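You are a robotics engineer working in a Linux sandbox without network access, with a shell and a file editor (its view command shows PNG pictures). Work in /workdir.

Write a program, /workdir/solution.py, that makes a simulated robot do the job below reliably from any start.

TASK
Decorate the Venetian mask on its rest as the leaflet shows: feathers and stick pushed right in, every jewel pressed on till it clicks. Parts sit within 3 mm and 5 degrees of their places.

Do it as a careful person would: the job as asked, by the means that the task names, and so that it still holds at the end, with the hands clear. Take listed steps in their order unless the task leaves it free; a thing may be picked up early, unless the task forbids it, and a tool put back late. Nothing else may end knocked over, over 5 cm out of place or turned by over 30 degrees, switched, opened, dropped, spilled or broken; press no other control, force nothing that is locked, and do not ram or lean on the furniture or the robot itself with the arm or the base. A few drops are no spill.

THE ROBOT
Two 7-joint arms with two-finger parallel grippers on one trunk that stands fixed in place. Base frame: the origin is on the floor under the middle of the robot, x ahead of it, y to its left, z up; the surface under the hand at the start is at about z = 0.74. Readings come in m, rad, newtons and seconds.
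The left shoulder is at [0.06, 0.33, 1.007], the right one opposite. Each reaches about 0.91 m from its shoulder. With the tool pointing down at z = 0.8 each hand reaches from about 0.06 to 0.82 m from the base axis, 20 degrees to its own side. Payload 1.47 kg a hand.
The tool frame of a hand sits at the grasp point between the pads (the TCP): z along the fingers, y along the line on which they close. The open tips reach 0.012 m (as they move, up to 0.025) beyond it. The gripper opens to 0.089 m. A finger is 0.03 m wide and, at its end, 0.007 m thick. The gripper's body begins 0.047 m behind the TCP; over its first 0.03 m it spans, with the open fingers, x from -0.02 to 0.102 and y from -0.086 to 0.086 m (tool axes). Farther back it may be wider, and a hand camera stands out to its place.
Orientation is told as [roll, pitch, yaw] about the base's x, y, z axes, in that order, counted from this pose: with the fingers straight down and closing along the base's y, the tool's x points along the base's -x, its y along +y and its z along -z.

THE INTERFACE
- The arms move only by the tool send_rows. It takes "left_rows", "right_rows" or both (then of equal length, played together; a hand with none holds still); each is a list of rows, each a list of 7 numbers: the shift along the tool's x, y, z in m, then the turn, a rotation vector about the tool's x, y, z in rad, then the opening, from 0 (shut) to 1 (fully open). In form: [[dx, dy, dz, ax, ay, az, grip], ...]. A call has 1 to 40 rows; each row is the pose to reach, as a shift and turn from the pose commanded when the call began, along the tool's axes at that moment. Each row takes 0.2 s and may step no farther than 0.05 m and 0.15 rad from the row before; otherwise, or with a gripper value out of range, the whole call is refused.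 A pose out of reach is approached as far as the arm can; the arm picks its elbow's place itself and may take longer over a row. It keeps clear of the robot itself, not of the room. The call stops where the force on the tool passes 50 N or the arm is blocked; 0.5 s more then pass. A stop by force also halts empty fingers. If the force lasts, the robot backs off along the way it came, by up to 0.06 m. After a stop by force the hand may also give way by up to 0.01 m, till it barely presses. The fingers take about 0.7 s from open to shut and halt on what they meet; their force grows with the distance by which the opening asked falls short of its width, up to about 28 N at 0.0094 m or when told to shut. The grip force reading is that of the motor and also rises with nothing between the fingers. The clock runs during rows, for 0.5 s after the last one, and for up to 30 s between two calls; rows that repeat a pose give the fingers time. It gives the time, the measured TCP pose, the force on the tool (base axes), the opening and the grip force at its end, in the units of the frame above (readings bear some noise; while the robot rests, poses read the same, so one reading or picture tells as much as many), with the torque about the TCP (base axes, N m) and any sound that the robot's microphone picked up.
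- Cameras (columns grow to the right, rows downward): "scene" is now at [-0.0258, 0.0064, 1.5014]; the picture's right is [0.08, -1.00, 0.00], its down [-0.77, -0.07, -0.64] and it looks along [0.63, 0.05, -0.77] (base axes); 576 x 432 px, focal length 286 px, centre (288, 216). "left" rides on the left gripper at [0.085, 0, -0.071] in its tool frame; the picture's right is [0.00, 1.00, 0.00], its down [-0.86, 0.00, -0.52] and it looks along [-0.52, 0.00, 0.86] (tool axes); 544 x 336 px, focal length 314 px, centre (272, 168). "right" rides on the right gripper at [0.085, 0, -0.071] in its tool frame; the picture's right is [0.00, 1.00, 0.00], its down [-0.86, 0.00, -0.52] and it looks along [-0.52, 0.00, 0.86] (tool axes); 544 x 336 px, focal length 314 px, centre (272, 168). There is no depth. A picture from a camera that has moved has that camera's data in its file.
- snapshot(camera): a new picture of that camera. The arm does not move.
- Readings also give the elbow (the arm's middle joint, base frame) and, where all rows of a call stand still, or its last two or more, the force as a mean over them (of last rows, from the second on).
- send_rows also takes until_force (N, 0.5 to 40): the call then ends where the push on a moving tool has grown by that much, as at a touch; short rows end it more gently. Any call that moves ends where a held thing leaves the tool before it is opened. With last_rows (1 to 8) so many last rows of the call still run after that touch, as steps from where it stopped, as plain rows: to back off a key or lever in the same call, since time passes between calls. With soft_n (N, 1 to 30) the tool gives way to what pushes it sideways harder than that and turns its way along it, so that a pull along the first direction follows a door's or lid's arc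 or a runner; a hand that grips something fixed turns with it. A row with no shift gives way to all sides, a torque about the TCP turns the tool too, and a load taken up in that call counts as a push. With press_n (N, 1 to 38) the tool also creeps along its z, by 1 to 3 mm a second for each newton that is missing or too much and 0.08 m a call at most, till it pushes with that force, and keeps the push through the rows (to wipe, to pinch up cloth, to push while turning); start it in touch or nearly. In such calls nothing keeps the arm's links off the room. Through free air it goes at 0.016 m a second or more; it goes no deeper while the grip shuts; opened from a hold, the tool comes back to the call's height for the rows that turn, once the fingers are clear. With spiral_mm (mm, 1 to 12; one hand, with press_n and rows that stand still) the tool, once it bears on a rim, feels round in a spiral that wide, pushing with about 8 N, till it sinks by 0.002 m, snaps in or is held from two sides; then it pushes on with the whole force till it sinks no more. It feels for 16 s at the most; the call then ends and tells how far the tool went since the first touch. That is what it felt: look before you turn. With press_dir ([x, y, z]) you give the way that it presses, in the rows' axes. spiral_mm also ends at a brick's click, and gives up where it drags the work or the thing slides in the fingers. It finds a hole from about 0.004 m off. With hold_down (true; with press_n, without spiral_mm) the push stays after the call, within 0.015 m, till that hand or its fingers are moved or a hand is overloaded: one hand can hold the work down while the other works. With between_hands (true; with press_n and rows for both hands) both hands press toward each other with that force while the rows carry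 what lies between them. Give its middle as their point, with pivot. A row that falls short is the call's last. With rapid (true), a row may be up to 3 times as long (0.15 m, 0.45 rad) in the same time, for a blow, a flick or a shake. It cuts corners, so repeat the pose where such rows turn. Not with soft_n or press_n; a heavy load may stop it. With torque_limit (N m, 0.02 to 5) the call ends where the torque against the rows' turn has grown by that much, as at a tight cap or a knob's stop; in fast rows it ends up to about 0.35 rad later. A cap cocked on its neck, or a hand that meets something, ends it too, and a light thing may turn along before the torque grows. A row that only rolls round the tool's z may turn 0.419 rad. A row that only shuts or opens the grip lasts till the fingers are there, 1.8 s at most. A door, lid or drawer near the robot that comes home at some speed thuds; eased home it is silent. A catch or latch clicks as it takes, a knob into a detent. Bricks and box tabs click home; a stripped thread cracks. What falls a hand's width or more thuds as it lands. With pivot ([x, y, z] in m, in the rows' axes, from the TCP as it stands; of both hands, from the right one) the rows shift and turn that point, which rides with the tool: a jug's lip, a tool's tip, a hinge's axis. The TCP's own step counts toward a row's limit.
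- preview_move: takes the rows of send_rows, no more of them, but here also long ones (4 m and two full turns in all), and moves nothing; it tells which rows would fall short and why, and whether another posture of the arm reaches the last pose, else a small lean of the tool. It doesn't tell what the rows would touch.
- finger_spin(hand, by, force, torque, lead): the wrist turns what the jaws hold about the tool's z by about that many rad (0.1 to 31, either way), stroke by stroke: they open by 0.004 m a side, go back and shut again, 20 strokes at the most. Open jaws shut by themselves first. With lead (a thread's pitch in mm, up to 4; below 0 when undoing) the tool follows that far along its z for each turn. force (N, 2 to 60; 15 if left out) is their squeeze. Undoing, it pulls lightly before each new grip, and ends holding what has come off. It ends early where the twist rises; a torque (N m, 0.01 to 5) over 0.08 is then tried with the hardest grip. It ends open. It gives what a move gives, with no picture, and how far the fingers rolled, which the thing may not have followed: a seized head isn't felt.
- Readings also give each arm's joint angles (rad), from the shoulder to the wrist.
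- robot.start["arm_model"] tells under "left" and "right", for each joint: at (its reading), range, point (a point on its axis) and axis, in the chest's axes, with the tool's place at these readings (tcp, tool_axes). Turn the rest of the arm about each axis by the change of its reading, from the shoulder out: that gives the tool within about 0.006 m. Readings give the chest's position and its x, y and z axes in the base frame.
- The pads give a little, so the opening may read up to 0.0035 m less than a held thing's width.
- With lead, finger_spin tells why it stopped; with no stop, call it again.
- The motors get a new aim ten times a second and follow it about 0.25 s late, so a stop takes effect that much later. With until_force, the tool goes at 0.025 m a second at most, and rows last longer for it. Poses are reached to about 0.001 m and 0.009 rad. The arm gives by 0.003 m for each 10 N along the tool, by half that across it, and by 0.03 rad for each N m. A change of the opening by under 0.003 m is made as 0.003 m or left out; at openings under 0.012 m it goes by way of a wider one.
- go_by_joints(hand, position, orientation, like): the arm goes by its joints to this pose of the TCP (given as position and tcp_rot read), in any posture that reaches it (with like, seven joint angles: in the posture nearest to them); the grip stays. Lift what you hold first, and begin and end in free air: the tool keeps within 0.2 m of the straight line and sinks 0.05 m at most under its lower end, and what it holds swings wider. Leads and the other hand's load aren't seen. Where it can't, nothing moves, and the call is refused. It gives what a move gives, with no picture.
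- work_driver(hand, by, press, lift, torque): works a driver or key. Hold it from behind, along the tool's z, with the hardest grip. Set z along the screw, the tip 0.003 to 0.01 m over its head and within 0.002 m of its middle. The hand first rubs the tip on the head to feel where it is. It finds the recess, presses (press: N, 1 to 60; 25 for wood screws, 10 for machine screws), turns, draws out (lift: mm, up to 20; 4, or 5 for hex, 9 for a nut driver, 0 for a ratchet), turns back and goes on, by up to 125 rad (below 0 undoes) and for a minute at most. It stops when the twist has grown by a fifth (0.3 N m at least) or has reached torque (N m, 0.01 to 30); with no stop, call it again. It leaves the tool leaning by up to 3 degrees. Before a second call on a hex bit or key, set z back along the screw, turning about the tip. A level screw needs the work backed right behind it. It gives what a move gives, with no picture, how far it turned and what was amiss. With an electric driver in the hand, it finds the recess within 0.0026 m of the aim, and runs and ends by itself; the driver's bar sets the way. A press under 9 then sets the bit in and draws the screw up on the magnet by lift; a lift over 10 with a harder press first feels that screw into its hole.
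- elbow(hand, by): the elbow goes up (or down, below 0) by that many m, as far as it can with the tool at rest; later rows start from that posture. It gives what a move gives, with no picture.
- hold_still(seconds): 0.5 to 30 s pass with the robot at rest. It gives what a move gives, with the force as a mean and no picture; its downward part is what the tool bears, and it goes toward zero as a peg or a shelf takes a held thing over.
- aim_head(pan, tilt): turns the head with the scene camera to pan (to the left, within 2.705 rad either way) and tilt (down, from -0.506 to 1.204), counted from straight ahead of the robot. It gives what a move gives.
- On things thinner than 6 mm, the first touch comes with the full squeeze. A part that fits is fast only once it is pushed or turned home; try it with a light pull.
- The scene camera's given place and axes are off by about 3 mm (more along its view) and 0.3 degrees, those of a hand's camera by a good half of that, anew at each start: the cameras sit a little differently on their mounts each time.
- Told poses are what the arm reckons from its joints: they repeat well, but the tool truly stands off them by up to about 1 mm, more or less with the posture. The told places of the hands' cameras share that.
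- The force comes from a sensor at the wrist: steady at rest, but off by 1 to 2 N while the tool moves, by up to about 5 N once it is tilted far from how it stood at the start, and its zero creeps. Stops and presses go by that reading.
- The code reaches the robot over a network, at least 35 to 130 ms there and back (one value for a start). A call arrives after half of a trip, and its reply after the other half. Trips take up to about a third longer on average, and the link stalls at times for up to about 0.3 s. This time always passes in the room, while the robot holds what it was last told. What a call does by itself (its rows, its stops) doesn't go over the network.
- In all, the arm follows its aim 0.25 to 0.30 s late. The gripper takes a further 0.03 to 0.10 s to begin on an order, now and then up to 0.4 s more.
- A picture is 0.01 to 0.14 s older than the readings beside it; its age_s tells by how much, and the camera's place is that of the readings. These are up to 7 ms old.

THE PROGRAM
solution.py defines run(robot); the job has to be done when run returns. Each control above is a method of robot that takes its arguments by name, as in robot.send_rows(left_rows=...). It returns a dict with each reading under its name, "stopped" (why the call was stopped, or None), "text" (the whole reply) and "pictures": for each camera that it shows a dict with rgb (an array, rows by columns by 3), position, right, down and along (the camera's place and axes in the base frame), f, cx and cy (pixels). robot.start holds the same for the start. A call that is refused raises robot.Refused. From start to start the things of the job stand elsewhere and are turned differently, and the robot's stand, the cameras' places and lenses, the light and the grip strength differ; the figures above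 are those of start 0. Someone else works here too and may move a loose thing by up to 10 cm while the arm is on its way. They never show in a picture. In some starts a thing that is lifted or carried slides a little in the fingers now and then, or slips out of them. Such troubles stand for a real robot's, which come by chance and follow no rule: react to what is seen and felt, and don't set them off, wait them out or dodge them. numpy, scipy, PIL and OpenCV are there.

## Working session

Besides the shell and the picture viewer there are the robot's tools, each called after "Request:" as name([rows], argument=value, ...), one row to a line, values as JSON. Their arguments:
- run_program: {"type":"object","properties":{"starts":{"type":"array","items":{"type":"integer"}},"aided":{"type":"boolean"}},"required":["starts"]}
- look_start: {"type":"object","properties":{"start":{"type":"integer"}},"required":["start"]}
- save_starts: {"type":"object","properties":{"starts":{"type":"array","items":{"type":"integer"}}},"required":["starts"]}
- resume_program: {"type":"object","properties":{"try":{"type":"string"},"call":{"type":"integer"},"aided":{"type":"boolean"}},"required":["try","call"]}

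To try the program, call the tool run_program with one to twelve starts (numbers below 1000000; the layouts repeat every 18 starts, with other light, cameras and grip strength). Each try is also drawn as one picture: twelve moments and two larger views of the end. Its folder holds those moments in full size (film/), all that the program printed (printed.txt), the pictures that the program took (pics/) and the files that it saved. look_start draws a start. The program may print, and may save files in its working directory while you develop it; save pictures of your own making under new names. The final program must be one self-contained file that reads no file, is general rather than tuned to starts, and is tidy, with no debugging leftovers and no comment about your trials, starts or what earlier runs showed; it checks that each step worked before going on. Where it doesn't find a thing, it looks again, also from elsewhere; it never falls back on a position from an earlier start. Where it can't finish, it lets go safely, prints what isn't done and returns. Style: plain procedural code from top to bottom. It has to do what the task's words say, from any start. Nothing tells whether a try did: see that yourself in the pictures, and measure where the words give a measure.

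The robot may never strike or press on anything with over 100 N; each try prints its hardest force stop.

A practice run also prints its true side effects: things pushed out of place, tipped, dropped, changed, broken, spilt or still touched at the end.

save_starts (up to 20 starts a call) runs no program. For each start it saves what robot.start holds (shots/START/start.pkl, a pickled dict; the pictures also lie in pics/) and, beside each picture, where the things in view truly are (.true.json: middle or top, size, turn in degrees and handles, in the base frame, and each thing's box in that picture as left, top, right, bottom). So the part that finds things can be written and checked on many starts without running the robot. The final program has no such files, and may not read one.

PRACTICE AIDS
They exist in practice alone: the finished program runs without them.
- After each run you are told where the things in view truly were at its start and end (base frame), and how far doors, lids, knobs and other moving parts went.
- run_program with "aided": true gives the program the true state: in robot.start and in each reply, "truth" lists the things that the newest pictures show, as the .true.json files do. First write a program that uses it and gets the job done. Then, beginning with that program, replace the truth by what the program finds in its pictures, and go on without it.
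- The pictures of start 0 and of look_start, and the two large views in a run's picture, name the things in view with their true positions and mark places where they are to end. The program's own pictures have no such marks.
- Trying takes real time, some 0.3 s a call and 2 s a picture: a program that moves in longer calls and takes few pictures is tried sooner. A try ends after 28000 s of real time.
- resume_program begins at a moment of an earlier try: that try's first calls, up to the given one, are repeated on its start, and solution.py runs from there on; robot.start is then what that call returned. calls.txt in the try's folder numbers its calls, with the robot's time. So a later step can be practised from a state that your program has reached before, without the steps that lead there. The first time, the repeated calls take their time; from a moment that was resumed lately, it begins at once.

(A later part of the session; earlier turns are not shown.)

```bash
cd /workdir/dev; cat p6_parts.py p8_run.py dbg.py x3.py
```

```text
# ---------------------------------------------------------------- feathers, stick and flat parts

DEPTH = 23 * MM
STICK_SAG = pose((0, 0, -0.6 * MM), pitch=2.9 * DEG)
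FEATHER_SAG = pose((MM, 0, -0.6 * MM), pitch=2 * DEG)
ROD_LEVELS = np.array([-12 * MM, BOARD_Z + 4 * MM, TABLE_Z + 4 * MM])
NUDGES = np.array([(0, 0), (-1, 0), (1, 0), (0, -1), (0, 1), (-2, 0), (2, 0), (-1, -1), (-1, 1)]) * 1.1 * MM


def place_of(name):
    if name in SOCKETS:
        sag = STICK_SAG if name == 'stick' else FEATHER_SAG
        return state['mask'] @ SOCKETS[name] @ sag @ pose((-DEPTH, 0, 0))
    return raised(state['mask'], CARD * FLATS[name][3])


def grip_of(name):
    """The tool's pose in a part's frame, and the part's width there."""
    if name == 'stick':
        return tool((50 * MM, 0, -6.5 * MM), 0, 0, 8.5 * MM), 8.5 * MM
    if name in SOCKETS:
        return tool((42 * MM, 0, 0.7 * MM), 0, -15 * DEG, 8 * MM), 8 * MM
    x, y, heading, width = FLATS[name][4]
    depth = 7 if name == 'crown' else 5.5
    return tool(np.array([x, y, -depth]) * MM, heading * DEG, 0, width * MM), width * MM


def least_share(name):
    """How much of a part's outline has to fit; the stick's stripes and the barbs break theirs up."""
    return 0.3 if name == 'stick' else 0.55 if name in SOCKETS else 0.75


def look_at_part(hand, name, T):
    """A part's pose from two close pictures, or None if it is not there. Most likely it lies
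    level, but after a slip it may lean on something or lie on the mask."""
    shape, (grip, width) = SHAPES[name], grip_of(name)
    middle = middle_of(shape)[0]
    travel(hand, raised(T @ grip @ pose((0, 45 * MM, 0)), 60 * MM), WIDE)
    first, fits = picture(hand), []
    for lift, play in ((0, 1), (0, 6), (20 * MM, 6)):
        area = pose(onto(first, project(first, apply(T, middle)), T[2, 3] + lift), yaw_of(T))
        P = search(first, shape, area, (0.03, 0.03), 1.5 * MM, np.r_[-9:10:3, 171:190:3] * DEG)[1]
        loose = spread(3, 2 * play, play, 3) * [1, 1, 1, 0.01 if name in SOCKETS else 1, 1, 1]
        P, share = fit_outline([first], shape, P, loose, (8, 6, 4, 2))
        fits.append((share - 0.015 * play, loose, P))
    share, loose, T = max(fits, key=lambda fit: fit[0])
    if share < 0.75 * least_share(name):
        return None
    approach(hand, raised(T @ grip, 24 * MM), width + 36 * MM)
    second = picture(hand)
    T = fit_outline([first, second], shape, T, loose * [1, 1, 2.5, 3, 3, 1], (8, 4, 2, 2))[0]
    gaps = state['board'][2, 3] + ROD_LEVELS - apply(T, middle)[2]
    if name in SOCKETS and min(abs(gaps)) < 4 * MM and tilt_of(T) < 3.5 * DEG:
        T = pose((*T[:2, 3], state['board'][2, 3] + ROD_LEVELS[np.argmin(abs(gaps))]), yaw_of(T))
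    T, share = fit_outline([second], shape, T, spread(1, 0.01, 0.01, 1), (4, 2))
    return T if share > least_share(name) else None


def find_part(name):
    """Searches the work area for a part; gives the hand that is over it, and its pose."""
    shape = SHAPES[name]
    middle = middle_of(shape)[0]
    side = -1 if name in SOCKETS or name.startswith('right') else 1
    for view in overviews((-150 if name == 'stick' else 50, 300 * side)):
        area = pose(onto(view, view['middle'], state['board'][2, 3] - 13 * MM))
        score, T = search(view, shape, area, (0.18, 0.26), 2.5 * MM, np.arange(0, 360, 5) * DEG)
        T, share = fit_outline([view], shape, T, spread(4, 0.1 if name in SOCKETS else 4, 0.5, 4), (4, 3, 2))
        if score > 0.3 and share > least_share(name) * (0.5 if score > 0.65 else 1):
            hand = hand_for(apply(T, middle), apply(place_of(name), middle) if name in FLATS else T[:3, 3], reach=0)
            found = look_at_part(hand, name, T)
            for old in state['overviews'].values():
                cover_part(old, shape, T)
            if found is not None:
                return hand, found
    raise NotFound('it was not found')


def drag_clear(hand, name, T):
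    """Draws a part that cannot be gripped where it lies onto the bare board, under the shut fingertips."""
    shape, (grip, width) = SHAPES[name], grip_of(name)
    moments = cv2.moments(np.float32(shape[0][3] / MM))
    centre = apply(T, np.array([moments['m10'], moments['m01'], 0]) / moments['m00'] * MM)
    view = overview(apply(inv(state['board']), centre) / MM + (30, 0, 130), hand)
    grid, pixels, bare = bare_board(view)
    cover_part(view, shape, T)
    under = cv2.dilate(sample(likeness(view, shape[0][0]) * (1 - view['clear']), pixels), np.ones((5, 5))) > 0.5
    bare[under] = (apply(inv(T), grid)[..., 2] > -10 * MM)[under]
    fingers = [(x * MM, side * (width / 2 + 8 * MM), 0) for x in range(-15, 16) for side in (1, -1)]
    points = np.vstack([apply(T, np.insert(edge_points(layer[3], False)[0], 2, 0, axis=1)) for layer in shape]
                       + [apply(T @ grip, fingers)])
    ways = np.insert(circle((0, 0), 1, 24), 2, 0, axis=1)[:, None] * np.arange(16, 90, 4)[:, None] * MM
    crowding = ramp(room_at(bare, ways.reshape(-1, 1, 3) + points), 5 * MM, 0).mean(1).reshape(ways.shape[:2])
    way = ways.reshape(-1, 3)[np.argmin(crowding + 0.04 * np.cumsum(crowding + 0.05, axis=1))]
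    top = tool(centre, wrap(2 * np.arctan2(T[0, 2], -T[1, 2])) / 2)
    travel(hand, raised(top, 12 * MM), 0)
    if feel(hand, raised(top, -8 * MM), force=2):
        strokes = int(norm(way) / (8 * MM)) + 1
        for _ in range(strokes):
            move(hand, shifted(arms[hand]['aim'], way / strokes), step=2 * MM, press_n=3)
            if norm(arms[hand]['force'][:2]) > 6:
                break
    move(hand, above(arms[hand]['aim']), step=8 * MM)


def pick_part(hand, name, T):
    """Grips a part and lifts it a little; gives its pose in the tool's frame."""
    if state['missed grips'] >= (0 if tilt_of(T) > 30 * DEG else 1 if tilt_of(T) > 4 * DEG else 2):
        state['missed grips'] = 0
        drag_clear(hand, name, T)
        raise Trouble('it had to be drawn clear first')
    state['missed grips'] += 1
    grip, width = grip_of(name)
    at = take(hand, T @ grip, width, 5 * MM, 8 * MM if name in SOCKETS else 5.5 * MM)
    if feel(hand, raised(at, 10 * MM), force=5, step=4 * MM):
        release(hand, 3 * MM)
        raise Trouble('it is caught on something')
    state['missed grips'] = 0
    held = inv(at) @ T
    held[1, 3] = inv(grip)[1, 3]
    return held


def sight(hand, name, held):
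    """Takes the held part's pose in the fingers, and the mask's, from one picture."""
    view = picture(hand)
    play = np.array([MM, 0.3 * MM, MM, 0.01 * DEG, 2 * DEG, 0.2 * DEG]) if name in SOCKETS else spread(2, 0.3, 1, 3)
    T, share = fit_outline([view], SHAPES[name], view['tool'] @ held, play, (12, 6, 3, 2))
    if name in FLATS and share < 0.5:
        raise Trouble('it has shifted in the fingers')
    cover_part(view, SHAPES[name], T)
    follow_mask(view)
    return inv(view['tool']) @ T


def check_part(hand, name):
    """Looks at a part on the mask; gives its pose, and its shift and turn from where it belongs."""
    shape = SHAPES[name]
    if arms[hand]['grip'] < 1:
        set_grip(hand, WIDE)
    view = picture(hand)
    in_sight = dict(view, clear=view['clear'].copy())
    if name in SOCKETS:
        cover_part(in_sight, state['work'], state['mask'])
    play = spread(3, 0.1, 0.5, 2) if name in SOCKETS else spread(2, 2, 2, 2)
    T, share = fit_outline([in_sight], shape, place_of(name), play, (12, 8, 4, 2, 2))
    if share < least_share(name):
        raise Trouble('it is not in its place')
    cover_part(view, shape, T)
    follow_mask(view)
    middle = pose(middle_of(shape)[0])
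    return T, untwist(inv(place_of(name) @ middle) @ T @ middle)


def depth_in(name, T):
    return -(inv(state['mask'] @ SOCKETS[name]) @ T)[0, 3]


def push_in(hand, name, T):
    """Grips a feather or the stick that is in its socket, and pushes till it meets the socket's end."""
    if name == 'stick':
        grip, width = tool((75 * MM, 0, -5 * MM), 0, 0, 8.5 * MM), 8.5 * MM
    else:
        grip, width = tool((98 * MM, 0, -4 * MM), 0, -10 * DEG, 28.8 * MM), 28.8 * MM
    travel(hand, above(T @ grip), width + 12 * MM)
    at = take(hand, T @ grip, width, 6 * MM, 5 * MM)
    way = (DEPTH + 9 * MM - depth_in(name, T)) * (state['mask'] @ SOCKETS[name])[:3, 0]
    touched = feel(hand, shifted(at, -way), force=2.5, step=0.8 * MM)
    release(hand, 5 * MM)
    if not touched:
        raise Trouble('it was not felt to reach the end of its socket')


def insert_rod(name):
    """Pushes a feather or the stick right into its socket. A feather comes in with its far end
    raised, which would else brush the leaflet."""
    hand, T = find_part(name)
    if depth_in(name, T) > 2 * MM and norm((inv(place_of(name)) @ T)[1:3, 3]) < 6 * MM:
        return push_in(hand, name, T)
    held = pick_part(hand, name, T)
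    rise = 0 if name == 'stick' else -7 * DEG

    def way_in(depth, nudge=(0, 0)):
        tip = pose((-depth, nudge[1], nudge[0]), 0, rise * ramp(depth, 9 * MM, -3 * MM))
        return state['mask'] @ SOCKETS[name] @ tip @ inv(held)

    def reached():
        return depth_in(name, arms[hand]['at'] @ held)

    travel(hand, raised(way_in(-3 * MM), 15 * MM))
    for count, nudge in enumerate(NUDGES):
        seen = sight(hand, name, held)
        if count and norm((seen - held)[:3, 3]) > 2.2 * MM:
            held = seen
        approach(hand, way_in(-3 * MM, nudge))
        touched = feel(hand, way_in(9 * MM, nudge), way_in(DEPTH + 9 * MM, nudge), force=3)
        if touched and 6 * MM < reached() < DEPTH - 1.5 * MM:
            feel(hand, way_in(DEPTH + 12 * MM, nudge), force=6)
        if touched and reached() > DEPTH - 4 * MM:
            break
        move(hand, way_in(min(9 * MM, reached()), nudge), way_in(-4 * MM, nudge),
             raised(way_in(-3 * MM), 15 * MM), step=4 * MM, rest=1)
    else:
        raise Trouble('it does not go into its socket')
    release(hand, 5 * MM)
    if check_part(hand, name)[1][0] > 4 * MM:
        raise Trouble('it is not right in')


def lay_flat(name):
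    """Lowers a flat part over its pegs."""
    hand, T = find_part(name)
    held = pick_part(hand, name, T)
    travel(hand, raised(state['mask'], 24 * MM) @ inv(held))
    for nudge in NUDGES:
        seen = sight(hand, name, held)
        hover, seat = (T @ pose((*nudge, 0)) @ inv(seen) for T in (raised(state['mask'], 21 * MM), place_of(name)))
        approach(hand, hover)
        feel(hand, seat, force=2)
        if arms[hand]['at'][2, 3] < seat[2, 3] + (7 if name == 'crown' else 5) * MM:
            break
        move(hand, raised(hover, 3 * MM), step=5 * MM, rest=1)
    else:
        raise Trouble('it does not go over its pegs')
    release(hand, 3 * MM)
    off = check_part(hand, name)[1]
    if norm(off[:3]) > 2.5 * MM or norm(off[3:]) > 3.5 * DEG:
        raise Trouble('it does not lie flat on the mask')
    colour, edge, _, layer, _ = FLATS[name]
    state['work'].append((colour, layer * CARD, CARD, edge, []))


def push_home(name):
    """Pushes a feather or the stick right in once more, since they creep out when the mask is worked on."""
    G = place_of(name) @ tool((75 * MM, 0, 0), 0, -10 * DEG)
    hand = hand_for(G[:3, 3], reach=0)
    travel(hand, above(G), WIDE)
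    T = check_part(hand, name)[0]
    for _ in range(3):
        push_in(hand, name, T)
        T, off = check_part(hand, name)
        if off[0] < 1.4 * MM:
            break
    if off[0] > 2.8 * MM:
        raise Trouble('it is not right in')


# ---------------------------------------------------------------- the job

STAGES = [('put in the', insert_rod, SOCKETS), ('lay on the', lay_flat, FLATS),
          ('set the jewel at the', set_jewel, JEWELS), ('push home the', push_home, SOCKETS)]


def persist(step, name):
    """Tries a step several times, letting go safely and looking anew after each failure; tells
    whether it worked."""
    state.update({'missed grips': 0, 'bad grips': []})
    searches = 0
    for attempt in range(12):
        state['attempt'] = attempt
        try:
            let_go()
            if not state['mask known']:
                prepare()
            step(name)
            state['done'].append(name)
            return True
        except (Trouble, state['robot'].Refused) as trouble:
            print(f'{name}: {trouble}')
            state['ended at'] = min((arm['at'][:3, 3] for arm in arms.values()), key=lambda at: at[2])
            state['overviews'].clear()
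            searches += isinstance(trouble, NotFound)
            if searches == 3:
                break
    return False


def run(robot):
    begin(robot)
    undone = []
    for words, step, names in STAGES:
        can_go_on = not undone
        undone += [f'{words} {name}' for name in names if not (can_go_on and persist(step, name))]
    with suppress(Trouble, robot.Refused):
        let_go()
        for hand in arms:
            park(hand)
    print('Not done: ' + '; '.join(undone) if undone else 'The mask is decorated.')

import pickle as _pk, time as _time, traceback as _tb
np.set_printoptions(precision=1, suppress=True, linewidth=200)
_log = {'f': None, 'calls': 0, 'meta': {}, 'depth': 0, 'name': '', 'truth': [], 'M0': None}
def log(*a):
    if _log['f'] is None: _log['f'] = open('log.txt', 'w')
    _log['f'].write(f"[{_log['calls']}] " + ' '.join(str(x) for x in a) + '\n'); _log['f'].flush()
def _six(T): return np.r_[T[:3, 3] * 1e3, Rotation.from_matrix(T[:3, :3]).as_euler('xyz') / DEG]
def _s(v): return '(' + ' '.join(f'{x:.1f}' for x in v) + ')'
def _rel(T): return _s(_six(inv(state['board']) @ T if 'board' in state else T))
def _tell(*names):
    for t in _log['truth']:
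        if 'yaw' in t and any(n in t['name'] for n in names) and 'board' in state:
            log('      truth', t['name'], _s((t['centre'] - state['board'][:3, 3]) * 1e3), t['yaw'], t['tilt'])
class Spy:
    def __init__(s, r): s._r = r; s.start = r.start; s.Refused = r.Refused
    def __getattr__(s, n):
        f = getattr(s._r, n)
        def g(**k):
            _log['calls'] += 1
            r = f(**k)
            if n == 'send_rows':
                h = 'left' if 'left_rows' in k else 'right'
                extra = [l[:150] for l in r['text'].split('\n') if not l.startswith(('left', 'right', 'chest', 'head', 't:', 'stopped in row'))]
                st = r['stopped'] or ''
                if extra or st or k.get('until_force', 5) != 5:
                    log('    mv', h[0], k.get('until_force', ''), _s((r[h + '_position'] + arms[h]['offset'] - state['board'][:3, 3]) * 1e3) if 'board' in state else '', 'F', _s(r[h + '_contact_force']), 'w', round(r[h + '_opening'] * 1e3, 1), 'T' if 'as much as was asked' in st else st[:140], *extra)
            if n == 'go_by_joints': log('    JOINTS', k['hand'], _s(arms[k['hand']]['joints']), _s(r[k['hand'] + '_joint angles']), r['stopped'], 'dt', round(r['t'] - state['reply']['t'], 1))
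            if n == 'snapshot':
                if 'heard' in r['text']: log('HEARD in snapshot', r['text'])
                c = k['camera']; _log['truth'] = r.get('truth', [])
                d = {a: b for a, b in state['reply'].items() if a.startswith(('left_', 'right_'))}
                d.update(pic={a: b for a, b in r['pictures'][c].items() if a != 'rgb'}, cam=c, gains=state['gains'][c].copy(), mount=arms[c]['mount'] if c in arms else None,
                         truth=_log['truth'], name=_log['name'], where=[f.name for f in _tb.extract_stack()[:-2] if f.name != 'w'][-1], **{a: state.get(a) for a in ('mask', 'board')}, done=list(state['done']), offsets={h: arms[h]['offset'] for h in arms})
                _log['meta'][_log['calls']] = d; cv2.imwrite(f"v{_log['calls']:03d}.png", np.uint8(r['pictures'][c]['rgb'])[..., ::-1])
            return r
        return g
def _trace(name, show):
    f = globals()[name]
    def w(*a, **k):
        r = f(*a, **k); show(r, *a, **k); return r
    globals()[name] = w
def _nm(shape): return next((n for n, s in SHAPES.items() if s is shape), 'work')
def _key(): n = _log['name']; return JEWELS[n][0] + (' s' if JEWELS[n][0] == 'pearl' else ' j') if n in JEWELS else n.replace(' brow', ' yellow').replace(' frill', ' pink')
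def _near(J):
    L = [t for t in _log['truth'] if 'jewel' in t['name'] or 'stud' in t['name']]
    if not L: return ''
    t = min(L, key=lambda t: norm(t['centre'] - J[:3, 3])); return f"err {_s((J[:3, 3] - t['centre']) * 1e3)} {t['name'][:5]} T{t['tilt']}"
_trace('search', lambda r, v, sh, *a: log('  search', _nm(sh), f'{r[0]:.2f}', _rel(r[1])))
_trace('fit_outline', lambda r, v, sh, *a: log('  fit', _nm(sh), len(v), f'{r[1]:.2f}', _rel(r[0])))
_trace('refine_jewel', lambda r, v, c, T, *a: log('  jewel', c, len(v), f'{r[1]:.2f}', _s(apply(inv(state['board']), r[0][:3, 3]) * 1e3), 'moved', _s((r[0] - T)[:3, 3] * 1e3), 'tilt', round(tilt_of(r[0]) / DEG), 'az', round(np.arctan2(r[0][1, 2], r[0][0, 2]) / DEG), _near(r[0])))
_trace('take', lambda r, h, G, w, *a: log('  take', h, _rel(r @ DOWN), 'off', _s((r - G)[:3, 3] * 1e3), 'w', round(w * 1e3, 1), round(arms[h]['opening'] * 1e3, 1), state['reply'][h + '_grasp_force']))
_trace('sight', lambda r, h, n, held: (log('  SIGHT', n, _s(_six(inv(held) @ r))), _tell(_key(), 'card mask')))
_trace('check_part', lambda r, h, n: (log('  CHECK', n, _s(np.r_[r[1][:3] * 1e3, r[1][3:] / DEG])), _tell(_key(), 'card mask')))
_trace('calibrate', lambda r, h: log('  CAL', h, _s(_six(state['mask'])), _s(_six(inv(MOUNT) @ arms[h]['mount']))))
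_persist = persist
def persist(step, name):
    _log['name'] = name; log('STEP', name, 't', state['reply'].get('t'), 'cpu', round(_time.process_time()))
    if step is push_home and name == 'purple feather':
        picture('scene'); log('BEFORE PUSH'); _tell('feather', 'stick', 'card mask', 'board')
    _log['meta'][name + '2' * (step is push_home)] = _pk.dumps((_log['calls'], {k: v for k, v in state.items() if k not in ('robot', 'overviews', 'reply')}, arms))
    if state['reply'].get('t', 0) > _log.get('limit', 1500) and step is not push_home: return True
    ok = True if state['done'].count(name) > (step is push_home) else _persist(step, name)
    if not ok: print('FAILED', name)
    return ok or step is not insert_rod
_print = print
def print(*a): log('PRINT', *a); _print(*[str(x)[:90] for x in a])
_run = run
def run(robot):
    try:
        _run(Spy(robot))
        if 'truth' in robot.start:
            _log['name'] = 'end'; picture('scene'); _tell('feather', 'stick', 'card mask')
    except Exception:
        log(_tb.format_exc()); raise
    finally:
        _pk.dump(_log['meta'], open('meta.pk', 'wb'))

# chaos: opens the fingers part way through a carry
_log.update(limit=1650, dropped=set(), rng=None)
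_getattr = Spy.__getattr__
def _chaos(s, n):
    g = _getattr(s, n)
    if n != 'send_rows': return g
    def c(**k):
        if _log['rng'] is None: _log['rng'] = np.random.default_rng(int(np.sum(s.start['pictures']['scene']['rgb'], dtype=np.int64)))
        h = 'left' if 'left_rows' in k else 'right'; rows = k[h + '_rows']; name = _log['name']
        if len(k) == 1 and arms[h]['taken'] is not None and norm(rows[-1][:2]) > .05 and tilt_of(arms[h]['aim'] @ twist(rows[-1]) @ DOWN) < .5 and name not in _log['dropped']:
            _log['dropped'].add(name)
            if _log['rng'].random() < (P_JEWEL if name in JEWELS else P_PART):
                i = int(_log['rng'].integers(0, max(1, len(rows) - 3)))
                rows = rows[:i] + [r[:6] + [min(1, (arms[h]['opening'] + .012) / WIDE)] for r in rows[i:i + 2]]
                r = g(**{h + '_rows': rows}); r['stopped'] = 'the held thing left the tool'
                log('CHAOS', name, _s((r[h + '_position'] - state['board'][:3, 3]) * 1e3))
                return r
        return g(**k)
    return c
Spy.__getattr__ = _chaos
P_PART, P_JEWEL = .3, .3
def print(*a):
    log('PRINT', *a)
    if a[0] == 'FAILED': _print(*a)
```

```bash
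cd /workdir/dev; cat p7_jewels.py p4_jewelvision.py
```

```text
# ---------------------------------------------------------------- jewels

RIGHTING_HEADING = 95 * DEG
RIGHTING_LEAN = -25 * DEG


def surfaces():
    """The board, the mask and the flat parts on it, each as the frame of its top and its outline."""
    return ([(raised(state['board'], BOARD_Z), BOARD), (state['mask'], MASK)]
            + [(place_of(name), FLATS[name][1]) for name in FLATS if name in state['done']])


def floor_under(point):
    """The height of what a jewel with its middle at this point lies on."""
    return max([T[2, 3] for T, edge in surfaces() if T[2, 3] < max(point[2], state['board'][2, 3] - CARD)
                and cv2.pointPolygonTest(np.float32(edge), apply(inv(T), point)[:2], False) > 0],
               default=state['board'][2, 3] + TABLE_Z)


def outlines():
    """The edges of those surfaces and of the feathers and the stick, as points."""
    edges = surfaces() + [(place_of(name), layer[3]) for name in SOCKETS for layer in SHAPES[name]]
    return [apply(T, np.insert(edge_points(edge, False)[0], 2, 0, axis=1)) for T, edge in edges]


def jewels_on_pegs():
    return [apply(state['mask'], PEGS[peg]) for peg in JEWELS if peg in state['done']]


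def loose_jewels(view, on_mask=False):
    """Spots in a picture that may be loose jewels, either beside the mask or on it."""
    level = state['board'][2, 3] + JEWEL_MIDDLE + (CARD if on_mask else (BOARD_Z + TABLE_Z) / 2)
    area = pose(onto(view, view['middle'], level), yaw_of(state['board']))
    size = view['at'][2, 3] - level
    work = [np.float32(project(view, edge)) for edge in outlines()[1:]]
    spots = []
    for point, amounts in spot_jewels(view, area, (0.6 * size, 1.1 * size)):
        pixel = project(view, point)
        point = onto(view, pixel, floor_under(point) + JEWEL_MIDDLE)
        x, y, z = apply(inv(state['board']), point)
        if on_mask:
            amounts.update(gold=0, pearl=0)
            loose = z > 0 and all(norm(point - other) > 11 * MM for other in jewels_on_pegs())
        else:
            loose = all(cv2.pointPolygonTest(edge, pixel, True) < -2 for edge in work)
        if loose and -0.24 < x < 0.19 and abs(y) < 0.5:
            spots.append((point, amounts))
    return spots


def promise(amounts, colour):
    """How much a spot looks like the wanted jewel. One that shows no stone may be any of them."""
    stone = max(amounts[c] for c in STONES)
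    if stone < 0.06:
        return (amounts['gold'] + amounts['pearl']) if colour == 'pearl' else amounts['gold'] / 20
    return stone if colour != 'pearl' and amounts[colour] > stone / 2 else 0


def look_at_jewel(hand, point):
    """Pictures a jewel from two sides; gives its colour, its pose and the pictures."""
    views = []
    for side in sorted((1, -1), key=lambda s: s * (point[1] - arms[hand]['at'][1, 3])):
        travel(hand, above(tool(point + np.array([-45, 80 * side, 50]) * MM, np.pi)), WIDE)
        views.append(picture(hand))
        near = [spot for spot, _ in spot_jewels(views[-1], pose(point), (15 * MM, 15 * MM))
                if norm(spot - point) < 25 * MM]
        if near and len(views) == 1:
            point = min(near, key=lambda spot: norm(spot - point))
    levels = state['board'][2, 3] + JEWEL_MIDDLE + np.array([BOARD_Z, TABLE_Z])
    for level in (point[2], *levels[abs(levels - point[2]) > 3 * MM]):
        colour, J = make_out_jewel(views, onto(views[0], project(views[0], point), level))
        if colour and all(norm(J[:3, 3] - other) > 9 * MM for other in jewels_on_pegs()):
            return colour, J, views
    return None, J, views


def obstacles(views, J):
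    """Points that the fingers have to keep clear of: edges, pegs and other jewels."""
    others = jewels_on_pegs() + [spot for view in views for spot, _ in loose_jewels(view)]
    tops = ([(other + UP * 6 * MM, 8 * MM) for other in others]
            + [(apply(state['mask'], top), 2.5 * MM) for top in PEGS.values()])
    return np.vstack(outlines() + [np.insert(circle(top[:2], radius), 2, top[2], axis=1) for top, radius in tops
                                   if norm((top - J[:3, 3])[:2]) > radius + 3 * MM])


def jewel_grip(J, colour, heading, ahead, lean):
    """The tool's pose that has a jewel's collar so far ahead of the middle of the pads, and the
    lowest corner of the fingers just over the floor."""
    collar = apply(J, (0, 0, -2.5 * MM))
    height = collar[2] - floor_under(J[:3, 3]) - MM
    depth = (height + ahead * np.sin(lean) - 15 * MM * abs(np.sin(lean))) / np.cos(lean)
    return pose(collar, heading, lean) @ tool((-ahead, 0, -depth), 0, 0, jewel_width(colour))


def take_jewel(hand, colour, J, views, choices, lean=0.0):
    """Grips a jewel in the best of the (heading, ahead, cost) choices for which the fingers have
    room, but not as in a grip that has just failed; gives its pose in the tool's frame."""
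    width, points = jewel_width(colour), obstacles(views, J)
    points = points[points[:, 2] > floor_under(J[:3, 3]) + 2 * MM]

    def worth(choice):
        heading, ahead, cost = choice
        G = jewel_grip(J, colour, heading, ahead, lean)
        x, y, z = apply(inv(G), points).T
        finger = np.interp((tip_length(width) - z) / MM, (10, 12, 26, 30), (7.5, 12.5, 12.5, 22)) * MM
        room = np.maximum(abs(x) - 15 * MM, abs(y) - width / 2 - 3.5 * MM - finger).min()
        failures = sum(np.cos(heading - h) > 0.9 and abs(ahead) <= abs(a) for h, a in state['bad grips'])
        return 2 * min(room, 3 * MM) - cost - MM * (wrist_room(hand, G) < 20 * DEG) - 5 * MM * failures

    heading, ahead, _ = max(choices, key=worth)
    travel(hand, raised(jewel_grip(J, colour, heading, ahead, lean), 24 * MM), width + 24 * MM)
    tipped = is_tipped(J)
    J, share = refine_jewel(views + [picture(hand)], colour, J, (2, 2, 10 * tipped, 10 * tipped))
    state['bad grips'].append((heading, ahead))
    if share < 0.2:
        raise Trouble('the jewel has been moved')
    G = raised(jewel_grip(J, colour, heading, ahead, lean), -2.5 * MM)
    held = inv(take(hand, G, width, 3.5 * MM, width, (1 if tipped else 2) * MM)) @ J
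    state['bad grips'].pop()
    held[1, 3] = 0
    return held


def free_spot(hand):
    """A place on the board in front of the mask with room to lean the hand."""
    bare = bare_board(overview((-110, 90, 130), hand))[2]
    places = np.array([[(x * MM, y * MM, BOARD_Z) for x in range(-155, -119, 5) for y in range(-20, 260, 5)]])
    room = room_at(bare, apply(state['board'], places + (0, 8 * MM, 0)))
    best = np.argmax(np.minimum(room, 32 * MM) - 0.02 * norm(places - (-0.145, 0.05, 0), axis=2))
    return state['board'] @ pose(places[0, best], RIGHTING_HEADING)


def base_heading(J):
    """The heading from a tipped jewel's stone to its base. Any will do where its axis is upright."""
    if np.sin(tilt_of(J)) < 0.3:
        return yaw_of(state['board']) + RIGHTING_HEADING
    return np.arctan2(-J[1, 2], -J[0, 2])


def shift_jewel(hand, colour, J, views):
    """Sets a jewel down on a free spot, turned for righting; gives its new place."""
    spot, heading = free_spot(hand), base_heading(J)
    choices = [(heading + turn, ahead * MM, 3 * MM * abs(np.sin(turn)) + ahead ** 2 * 0.015 * MM)
               for turn in np.arange(0, 360, 15) * DEG for ahead in (-14.5, -12, -9, -6, 0, 6, 9, 12, 14.5)]
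    held = take_jewel(hand, colour, J, views, choices)
    J = arms[hand]['at'] @ held
    down = spot @ inv(pose((*J[:2, 3], floor_under(J[:3, 3])), base_heading(J))) @ arms[hand]['at']
    travel(hand, raised(down, 6 * MM))
    feel(hand, raised(down, -4 * MM))
    release(hand, 4 * MM)
    return spot[:3, 3] + UP * JEWEL_MIDDLE


def turn_jewel(hand, colour, J, views):
    """Rolls a tipped jewel a quarter turn by leaning the hand, so that it settles on its base."""
    heading = base_heading(J)
    held = take_jewel(hand, colour, J, views, [(heading, -6 * MM, 0)], RIGHTING_LEAN)
    at = arms[hand]['aim']
    collar = apply(at @ held, (0, 0, -2.5 * MM))
    way = [raised(pose(collar, heading, turn * DEG) @ inv(pose(collar, heading)) @ at, 19 * MM)
           for turn in range(0, 91, 6)]
    move(hand, *way, step=12 * MM, rest=2)
    feel(hand, raised(way[-1], -12 * MM), step=MM)
    release(hand, 4 * MM, raised(way[-1], 10 * MM), above(way[4]))


def stand_up(hand, colour, J, views):
    """Stands a tipped jewel on its base with the left hand; gives its colour, pose and pictures."""
    for _ in range(4):
        colour, J, views = look_at_jewel('left', shift_jewel(hand, colour, J, views))
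        hand = 'left'
        if colour and is_tipped(J) and np.cos(base_heading(J) - yaw_of(state['board']) - RIGHTING_HEADING) > 0.9:
            turn_jewel(hand, colour, J, views)
            colour, J, views = look_at_jewel(hand, J[:3, 3])
        if not colour:
            raise Trouble('a jewel is not where it was set down')
        if not is_tipped(J):
            return colour, J, views
    raise Trouble('a jewel does not stay upright')


def find_jewel(peg):
    """Searches the work area for a peg's jewel, standing up tipped ones that may be it; gives the
    hand over it, its pose and the pictures."""
    colour, tried = JEWELS[peg][0], []
    for view in overviews((-160, 180)):
        spots = loose_jewels(view) + (loose_jewels(view, True) if state['attempt'] else [])
        for point, amounts in sorted(spots, key=lambda spot: -promise(spot[1], colour)):
            if promise(amounts, colour) < 0.01 or any(norm(point - other) < 12 * MM for other in tried):
                continue
            hand = hand_for(point, apply(state['mask'], PEGS[peg]))
            if from_shoulder(hand, point)[0] > REACH - 0.05:
                hand = hand_for(point, reach=0)
            seen, J, views = look_at_jewel(hand, point)
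            to_be_righted = seen in (colour, 'pearl') and is_tipped(J)
            if seen in (colour, None) or to_be_righted:
                forget(point, 11 * MM)
            if to_be_righted:
                hand, (seen, J, views) = 'left', stand_up(hand, seen, J, views)
            if seen == colour:
                return hand, J, views
            tried.append(point)
    raise NotFound('its jewel was not found')


def pick_jewel(peg):
    """Grips a peg's jewel with a hand that reaches the peg; gives that hand, and the jewel's place
    in the tool's frame."""
    colour = JEWELS[peg][0]
    hand, J, views = find_jewel(peg)
    if hand != hand_for(apply(state['mask'], PEGS[peg])):
        point = J[:3, 3]
        if from_shoulder(OTHER[hand], point)[0] > REACH - 0.05:
            point = shift_jewel(hand, colour, J, views)
        hand = OTHER[hand]
        seen, J, views = look_at_jewel(hand, point)
        if seen != colour or is_tipped(J):
            raise Trouble('the jewel is not where it was seen')
    choices = [(np.pi + turn, ahead * MM, abs(turn) * 0.3 * MM + (abs(ahead) - 7) * 0.4 * MM)
               for turn in np.arange(-180, 180, 15) * DEG for ahead in (-7, -10, -12)]
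    return hand, take_jewel(hand, colour, J, views, choices)[:3, 3]


def press(hand, force):
    """Presses straight down. The arm gives outward under such a load, so the command leans toward
    the shoulder."""
    start = arms[hand]['aim']
    way = -UP - 0.42 * pose(yaw=from_shoulder(hand, start[:3, 3])[1])[:3, 0]
    if not feel(hand, shifted(start, way * force * 1.1 * MM), force=force, step=1.5 * MM):
        move(hand, arms[hand]['at'], step=5 * MM)


def bring_jewel(peg):
    """Puts a jewel on its peg, and presses as hard as the grip bears."""
    hand, held = pick_jewel(peg)

    def on_peg(height, nudge=(0, 0)):
        jewel = state['mask'] @ pose(PEGS[peg], JEWELS[peg][1] * DEG) @ pose((*nudge, JEWEL_MIDDLE + height))
        return jewel @ DOWN @ pose(-held)

    travel(hand, on_peg(16 * MM))
    state['clicked'] = False
    for nudge in NUDGES:
        follow_mask(picture(hand))
        approach(hand, on_peg(3 * MM, nudge))
        feel(hand, on_peg(-8 * MM, nudge), force=3, step=MM)
        if arms[hand]['at'][2, 3] < on_peg(-1.5 * MM)[2, 3]:
            break
        move(hand, on_peg(16 * MM), step=6 * MM, rest=1)
    else:
        raise Trouble('the jewel does not find its peg')
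    state['on peg'], arms[hand]['taken'] = peg, None
    press(hand, 28)
    release(hand, 2.5 * MM)


def set_jewel(peg):
    """Presses a jewel onto its peg till it clicks, if need be with the shut fingertips."""
    colour, heading = JEWELS[peg]
    if state['on peg'] != peg:
        bring_jewel(peg)
    top = state['mask'] @ tool(PEGS[peg] + UP * jewel_rings(colour)[1][-1, 0], heading * DEG)
    hand = hand_for(top[:3, 3])
    for _ in range(3):
        if state['clicked']:
            return
        travel(hand, raised(top, 10 * MM), 0)
        if not feel(hand, raised(top, -5 * MM)) or not -2 * MM < (arms[hand]['at'] - top)[2, 3] < 5 * MM:
            state['on peg'] = None
            raise Trouble('the jewel is not on its peg')
        press(hand, 39)
        height = (arms[hand]['at'] - top)[2, 3]
        move(hand, above(arms[hand]['aim']), step=8 * MM)
    if not state['clicked'] and height > MM:
        raise Trouble('the jewel did not click')


# ---------------------------------------------------------------- finding jewels
# A jewel's frame lies on its axis, JEWEL_MIDDLE over its base, with z toward the stone.

JEWEL_MIDDLE = 6 * MM
STONES = ('red', 'green', 'blue', 'teal')
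CELL = 0.5 * MM
PATCH = np.float32(np.dstack(np.meshgrid(*[np.arange(-30, 31) * CELL] * 2)))
FAN = np.float32(circle((0, 0), 1, 32))
ALONG_FAN = np.moveaxis(PATCH @ FAN.T, 2, 0).copy()


def jewel_width(colour):
    return (19 if colour == 'red' else 14) * MM


def jewel_rings(colour):
    """The collar, the stone and the hole, each as rings of height and radius."""
    radius = jewel_width(colour) / 2 / MM
    stones = {'red': [(7, 8.5), (13.5, 4.3)],
              'pearl': [(7.8, 6.2), (9.7, 5.9), (11.5, 5), (13, 3.4), (13.9, 1)]}
    solids = [(0.2, radius), (6.8, radius)], stones.get(colour, [(7, 6.1), (12, 3.2)]), [(0.6, 2.1)]
    return [np.array(rings) * MM - [JEWEL_MIDDLE, 0] for rings in solids]


def warmth(rgb):
    return (rgb[..., :2].min(2) - rgb[..., 2]) / (rgb.max(2) + 10)


def background(image, cell=MM):
    """A map without what is no larger than a jewel."""
    bar = np.ones((1, int(21 * MM / cell + 0.5) | 1), np.uint8)
    return np.max([cv2.morphologyEx(image, cv2.MORPH_OPEN, b) for b in (bar, bar.T)], axis=0)


def spot_jewels(view, frame, extent):
    """Small gold, pearly or stone-coloured spots on a level area: place and amount of each colour."""
    grid, pixels = plan_view(view, frame, np.add(extent, 20 * MM), MM)
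    clear, rgb = sample(view['clear'], pixels), sample(view['rgb'], pixels)
    distance = norm(np.mgrid[-18:19, -18:19], axis=0)
    disc, ring = ramp(distance, 10, 5), (distance > 13) & (distance < 18)
    kernel = np.float32(disc / disc.sum() - 2.5 * ring / ring.sum())
    maps = {colour: sample(likeness(view, colour), pixels) for colour in STONES + ('gold',)}
    warm, pale = warmth(rgb), rgb.min(2)
    maps['gold'] = np.maximum(maps['gold'], ramp(warm - background(warm), 0.06, 0.25))
    maps['pearl'] = (ramp(pale / (background(pale) + 8), 1.1, 1.4) * sample(likeness(view, 'white'), pixels)
                     * ramp(cv2.blur(maps['gold'], (21, 21)), 0, 0.02))
    amounts = {colour: cv2.filter2D(m * clear, -1, kernel) for colour, m in maps.items()}
    total = sum(np.maximum(amount, 0) for amount in amounts.values())
    peaks = (total == cv2.dilate(total, np.ones((21, 21)))) & (total > 0.15)
    peaks &= cv2.erode(clear, np.ones((15, 15)), borderValue=0) > 0.99
    return [(grid[i, j], {colour: amount[i, j] for colour, amount in amounts.items()})
            for i, j in np.argwhere(peaks)]


def jewel_patch(view, point):
    """A small square of the picture round a point, seen straight on."""
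    ray = point - view['at'][:3, 3]
    right = unit(np.cross(view['at'][:3, 1], ray))
    axes = np.array([right, np.cross(unit(ray), right), unit(ray)])
    pixels = project(view, point + PATCH @ axes[:2])
    rgb = sample(view['rgb'], pixels) + 3
    tone = np.dstack([rgb / rgb.sum(2, keepdims=True) / 0.025, np.log(rgb.sum(2)) / 0.2])
    return {'view': view, 'axes': axes, 'range': norm(ray), 'pixels': pixels, 'tone': tone,
            'clear': sample(view['clear'], pixels) > 0.99}


def draw_jewel(patch, colour, T):
    """Where the collar and the stone would show in a patch."""
    middle, axis = patch['axes'] @ (T[:3, 3] - patch['view']['at'][:3, 3]), patch['axes'] @ T[:3, 2]
    shapes = []
    for rings in jewel_rings(colour):
        centres = middle + rings[:, :1] * axis
        reach = centres[:, :2] @ FAN.T + rings[:, 1:] * np.sqrt(1.001 - (FAN @ axis[:2]) ** 2)
        reach = np.float32(reach * patch['range'] / centres[:, 2:]).max(0)
        shapes.append(0.5 - 0.5 * np.tanh((ALONG_FAN - reach[:, None, None]).max(0) / CELL))
    collar, stone, hole = shapes
    if axis[2] < 0:
        return np.array([collar * (1 - stone), stone, 0 * hole])
    return np.array([collar, stone * (1 - collar), hole * ramp(axis[2], 0, 0.5)])


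def label_by_colour(patch, colour):
    """Sorts a patch's pixels into collar, stone and hole; a colour counts for nothing where the
    background has it too."""
    view, pixels, light = patch['view'], patch['pixels'], patch['tone'][..., 3]
    warm = warmth(sample(view['rgb'], pixels))
    floor = np.clip(background(warm, CELL), 0, 0.5)
    gold = ramp((warm - floor) / (0.6 - floor), 0.3, 0.55)
    stone = sample(likeness(view, 'white' if colour == 'pearl' else colour), pixels)
    hole = (ramp(light - np.sum(light * gold) / (gold.sum() + 1), -2.5, -4.5)
            * ramp(cv2.blur(gold, (13, 13)), 0.4, 0.6))
    alike = background(stone, CELL)
    if colour == 'pearl':
        alike = cv2.dilate(alike, np.ones((41, 41)))
    patch['labels'] = np.array([np.maximum(gold, hole), stone, hole])
    patch['weights'] = np.array([ramp(floor, 0.5, 0.4), 1 - alike, ramp(floor, 0.5, 0.4)]) * patch['clear']


def label_by_example(patch, colour, T):
    """Sorts a patch's pixels by the tones that collar, stone and background have at this pose."""
    shapes = draw_jewel(patch, colour, T)[:2]
    tone = patch['tone'].reshape(-1, 4)
    odds = []
    for shape in (*shapes, 1 - shapes.sum(0)):
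        examples = patch['tone'][(shape > 0.7) & patch['clear']]
        examples = examples[::len(examples) // 150 + 1]
        gaps = np.sum(tone ** 2, 1)[:, None] + np.sum(examples ** 2, 1) - 2 * tone @ examples.T
        odds.append(np.sum((1 + abs(gaps) / 4) ** -4, axis=1) / (len(examples) + 10))
    patch['labels'][:2] = (odds / (np.sum(odds, axis=0) + 1e-12))[:2].reshape(shapes.shape)
    patch['weights'][:2] = patch['clear']


def adjust_jewel(patches, colour, T, play, rounds):
    """Moves a jewel's model till it fits the patches' labels; play tells by how much it may move
    level, move in height, tip and turn. Gives the misfit and the pose."""
    def place(x):
        x = x * np.delete(spread(*play), 3)
        return pose(T[:3, 3] + x[:3], x[4]) @ shifted(T, -T[:3, 3]) @ pose(pitch=x[3])

    def errors(x):
        return np.concatenate([((draw_jewel(p, colour, place(x)) - p['labels']) * p['weights']).ravel()
                               for p in patches]) / 3

    x = np.zeros(5)
    for _ in range(rounds):
        error = errors(x)
        slopes = np.array([errors(x + d) - error for d in np.eye(5) * 0.02]) / 0.02
        x -= np.linalg.solve(slopes @ slopes.T * 0.7 + np.eye(5), slopes @ error + x)
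    return np.sum(errors(x) ** 2) + x @ x, place(x)


def labelled_patches(views, colour, point):
    patches = [jewel_patch(view, point) for view in views]
    for patch in patches:
        label_by_colour(patch, colour)
    return patches


def refine_jewel(views, colour, T, play):
    """Gives a jewel's pose, and how well its collar covers the gold in the poorest view."""
    patches = labelled_patches(views, colour, T[:3, 3])
    window = norm(PATCH, axis=2) < jewel_width(colour) / 2 + 4.5 * MM
    golds = [patch['labels'][0] * patch['clear'] * window for patch in patches]
    P = adjust_jewel(patches, colour, T, play, 5)[1]
    for _ in range(2):
        for patch in patches:
            label_by_example(patch, colour, P)
        P = adjust_jewel(patches, colour, T, play, 6)[1]
    collars = [draw_jewel(patch, colour, P)[0] * patch['clear'] for patch in patches]
    return P, min(2 * np.minimum(a, b).sum() / (a.sum() + b.sum() + 1) for a, b in zip(golds, collars))


def stone_colour(views, point):
    """The stone's colour; a pearl has none, and neither has a stone that is hidden."""
    patches = [jewel_patch(view, point) for view in views]
    areas = {'pearl': 12}
    for colour in STONES:
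        maps = [sample(likeness(p['view'], colour), p['pixels']) for p in patches]
        areas[colour] = sum((m - background(m, CELL))[norm(PATCH, axis=2) < 11 * MM].sum() for m in maps)
    return max(areas, key=areas.get)


def is_tipped(J):
    return tilt_of(J) > 20 * DEG


def make_out_jewel(views, point):
    """The colour and pose of the jewel at a point; the colour is None if there is none."""
    colour = stone_colour(views, point)
    J, share = fit_jewel(views, colour, point)
    if colour == 'pearl' and is_tipped(J):  # With its stone hidden, it may also be the large one.
        large, its_share = fit_jewel(views, 'red', point)
        if its_share > share and is_tipped(large):
            colour, J, share = 'red', large, its_share
    return (colour if share > (0.7 if is_tipped(J) else 0.45) else None), J


def fit_jewel(views, colour, point):
    """Tries the ways in which a jewel can lie; gives its pose and how well it fits."""
    patches = labelled_patches(views, colour, point)
    ways = [(0, 0, 0), (0, 180, 0)] + [(yaw, 115, 15) for yaw in range(0, 360, 45)]
    fits = [(*adjust_jewel(patches, colour, pose(point, yaw * DEG, tilt * DEG), (5, 5, play, 2 * play), 9), play)
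            for yaw, tilt, play in ways]
    _, T, play = min(fits, key=lambda fit: fit[0])
    return refine_jewel(views, colour, T, (3, 3, play, 2 * play))
```

```bash
cd /workdir/runs; for d in 024_start*; do echo "== $d"; grep -hE "CHAOS|PRINT" $d/log.txt | cut -c1-110 | sed 's/PRINT //' | awk '{k=$0; sub(/^\[[0-9]+\] /,"",k); if(k==p){n++} else {if(n>0) printf(" x%d",n+1); printf("\n%s",$0); n=0}; p=k} END{print ""}'; done
```

```text
== 024_start55

[87] CHAOS teal feather (28.7 -176.9 58.4)
[87] teal feather: it slipped out of the fingers
[95] teal feather: the fingers came down on something x2
[121] teal feather: it had to be drawn clear first
[184] crown: it has shifted in the fingers
[412] CHAOS left crown (-81.9 65.1 57.0)
[412] left crown: it slipped out of the fingers
[564] left cheek: the left arm fell short x12
[641] FAILED left cheek
[708] The mask is decorated.
== 024_start63

[49] CHAOS purple feather (39.9 -242.3 57.4)
[49] purple feather: it slipped out of the fingers
[79] CHAOS orange feather (40.3 -138.6 58.2)
[79] orange feather: it slipped out of the fingers
[109] CHAOS teal feather (31.3 -155.4 57.5)
[109] teal feather: it slipped out of the fingers
[117] teal feather: the fingers came down on something x2
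[143] teal feather: it had to be drawn clear first
[177] CHAOS stick (-102.7 -133.6 58.0)
[177] stick: it slipped out of the fingers
[248] CHAOS right brow (2.6 -238.0 57.8)
[248] right brow: it slipped out of the fingers
[256] right brow: the fingers came down on something
[276] right brow: it had to be drawn clear first
[287] right brow: the grip missed
[298] right brow: stopped in row 1 (right hand): the held thing left the tool; the commanded pose is now
[315] right brow: it had to be drawn clear first
[325] right brow: stopped in row 1 (right hand): the held thing left the tool; the commanded pose is now
[336] right brow: stopped in row 2 (right hand): the held thing left the tool; the commanded pose is now
[352] right brow: it had to be drawn clear first
[364] right brow: it slipped out of the fingers x2
[539] CHAOS right crown (36.5 -43.3 57.7)
[539] right crown: it slipped out of the fingers
[574] left crown: the fingers came down on something x2
[606] CHAOS left crown (-178.2 101.8 57.9)
[606] left crown: it slipped out of the fingers
[665] left crown: its jewel was not found x3
[783] FAILED left crown
[798] CHAOS right outer brow (-38.0 -8.7 57.9)
[798] right outer brow: it slipped out of the fingers
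[845] CHAOS right inner brow (-117.2 105.0 57.5)
[845] right inner brow: it slipped out of the fingers
[863] right inner brow: the left hand met something x11
[1093] FAILED right inner brow
[1147] The mask is decorated.
== 024_start64

[68] CHAOS orange feather (39.4 -254.0 57.8)
[68] orange feather: it slipped out of the fingers
[76] orange feather: the fingers came down on something x2
[104] orange feather: it had to be drawn clear first
[112] orange feather: the fingers came down on something x2
[141] orange feather: it had to be drawn clear first
[149] orange feather: the fingers came down on something x2
[178] orange feather: it had to be drawn clear first
[186] orange feather: the fingers came down on something x2
[195] FAILED orange feather
[235] Not done: put in the orange feather; lay on the crown; lay on the left brow; lay on the right brow
== 024_start66

[67] CHAOS orange feather (40.4 -115.4 57.7)
[67] orange feather: it slipped out of the fingers
[263] upper middle: the fingers came down on something
[321] upper middle: its jewel was not found x3
[449] FAILED upper middle
[604] CHAOS left inner brow (6.5 46.7 58.3)
[604] left inner brow: it slipped out of the fingers
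[610] left inner brow: the right arm fell short
[682] left outer brow: its jewel was not found
[736] CHAOS right cheek (-131.8 163.2 59.2)
[736] right cheek: it slipped out of the fingers
[846] The mask is decorated.
== 024_start69

[129] CHAOS crown (91.3 313.4 58.2)
[129] crown: it slipped out of the fingers
[202] left frill: it slipped out of the fingers
[413] right outer brow: it slipped out of the fingers
[453] CHAOS right inner brow (-32.3 10.1 58.4)
[453] right inner brow: it slipped out of the fingers
[488] left inner brow: the jewel has been moved
[523] left outer brow: the jewel has been moved
[539] CHAOS left outer brow (-17.1 107.0 58.3)
[539] left outer brow: it slipped out of the fingers
[684] The mask is decorated.
== 024_start71

[105] CHAOS stick (-102.7 -132.7 57.2)
[105] stick: it slipped out of the fingers
[141] CHAOS crown (69.6 151.2 57.2)
[141] crown: it slipped out of the fingers
[215] CHAOS left frill (-38.4 149.6 57.9)
[215] left frill: it slipped out of the fingers
[349] CHAOS right crown (-206.4 84.4 57.7)
[349] right crown: it slipped out of the fingers
[434] CHAOS right inner brow (6.1 -45.8 57.4)
[434] right inner brow: it slipped out of the fingers x2
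[568] left outer brow: its jewel was not found x3
[651] FAILED left outer brow
[666] CHAOS right cheek (-131.7 109.0 57.2)
[666] right cheek: it slipped out of the fingers
[762] The mask is decorated.
== 024_start72

[49] CHAOS purple feather (40.0 -78.4 58.1)
[49] purple feather: it slipped out of the fingers
[84] CHAOS orange feather (40.9 -253.5 58.1)
[84] orange feather: it slipped out of the fingers
[92] orange feather: the fingers came down on something x2
[116] orange feather: it had to be drawn clear first
[172] CHAOS stick (-128.2 -228.3 57.7)
[172] stick: it slipped out of the fingers
[182] stick: the grip missed x2
[212] stick: it had to be drawn clear first
[222] stick: the grip missed x2
[252] stick: it had to be drawn clear first
[262] stick: the grip missed x2
[292] stick: it had to be drawn clear first
[302] stick: the grip missed x2
[313] FAILED stick
[315] Not done: put in the stick; lay on the crown; lay on the left brow; lay on the right brow; lay on 
== 024_start75

[50] CHAOS purple feather (40.3 -224.2 57.6)
[50] purple feather: it slipped out of the fingers
[95] teal feather: the fingers came down on something x2
[119] teal feather: it had to be drawn clear first
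[127] teal feather: the fingers came down on something x2
[151] teal feather: it had to be drawn clear first
[159] teal feather: the fingers came down on something x2
[183] teal feather: it had to be drawn clear first
[191] teal feather: the fingers came down on something x2
[215] teal feather: it had to be drawn clear first
[215] FAILED teal feather
[252] Not done: put in the teal feather; lay on the crown; lay on the left brow; lay on the right brow; 
== 024_start76

[189] CHAOS left frill (-36.0 149.2 57.3)
[189] left frill: it slipped out of the fingers
[222] CHAOS right frill (-56.3 -149.2 57.7)
[222] right frill: it slipped out of the fingers
[349] CHAOS lower middle (-13.5 13.1 58.4)
[349] lower middle: it slipped out of the fingers
[404] CHAOS left crown (-129.6 36.8 57.4)
[404] left crown: it slipped out of the fingers
[469] CHAOS right inner brow (-57.7 27.0 57.8)
[469] right inner brow: it slipped out of the fingers
[544] CHAOS right cheek (-121.3 282.3 57.4)
[544] right cheek: it slipped out of the fingers
[667] The mask is decorated.
== 024_start79

[68] CHAOS orange feather (39.6 -70.2 57.9)
[68] orange feather: it slipped out of the fingers
[207] CHAOS left frill (-44.7 122.7 58.2)
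[207] left frill: it slipped out of the fingers
[219] left frill: the grip missed
[238] left frill: it had to be drawn clear first
[249] left frill: the grip missed
[268] left frill: it had to be drawn clear first
[279] left frill: the grip missed
[298] left frill: it had to be drawn clear first
[309] left frill: the grip missed
[329] left frill: it had to be drawn clear first
[340] left frill: the grip missed
[359] left frill: it had to be drawn clear first
[370] left frill: the grip missed
[370] FAILED left frill
[549] CHAOS left crown (-52.0 73.5 57.9)
[549] left crown: it slipped out of the fingers
[559] left crown: the jewel has been moved x9
[659] left crown: the left hand met something x2
[671] FAILED left crown
[688] CHAOS right outer brow (-105.1 124.0 58.3)
[688] right outer brow: it slipped out of the fingers
[704] right outer brow: the left arm fell short
[828] CHAOS right cheek (-75.9 55.9 58.2)
[828] right cheek: it slipped out of the fingers
[865] CHAOS left cheek (-51.6 120.9 56.9)
[865] left cheek: it slipped out of the fingers
[935] The mask is decorated.
== 024_start85

[68] CHAOS orange feather (40.7 -24.3 57.6)
[68] orange feather: it slipped out of the fingers
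[105] CHAOS teal feather (28.4 -177.2 57.6)
[105] teal feather: it slipped out of the fingers
[115] teal feather: the fingers came down on something x2
[143] teal feather: it had to be drawn clear first
[324] upper middle: the right arm fell short
[446] CHAOS left crown (-118.8 92.2 58.3)
[446] left crown: it slipped out of the fingers
[531] CHAOS left inner brow (-134.3 31.9 57.4)
[531] left inner brow: it slipped out of the fingers
[586] CHAOS right cheek (-97.0 26.5 57.6)
[586] right cheek: it slipped out of the fingers
[681] The mask is decorated.
== 024_start88

[50] CHAOS purple feather (39.7 -206.6 58.4)
[50] purple feather: it slipped out of the fingers
[77] purple feather: it was not found x3
[133] FAILED purple feather
[163] teal feather: the fingers came down on something x2
[188] teal feather: it had to be drawn clear first
[199] teal feather: the fingers came down on something x2
[227] teal feather: it had to be drawn clear first
[236] teal feather: the fingers came down on something x2
[262] teal feather: it had to be drawn clear first
[273] teal feather: the fingers came down on something x2
[304] teal feather: it had to be drawn clear first
[304] FAILED teal feather
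[316] CHAOS stick (-102.5 -133.1 57.8)
[316] stick: it slipped out of the fingers
[333] stick: the mask is not where it was
[369] Not done: put in the purple feather; put in the teal feather; lay on the crown; lay on the left br
```

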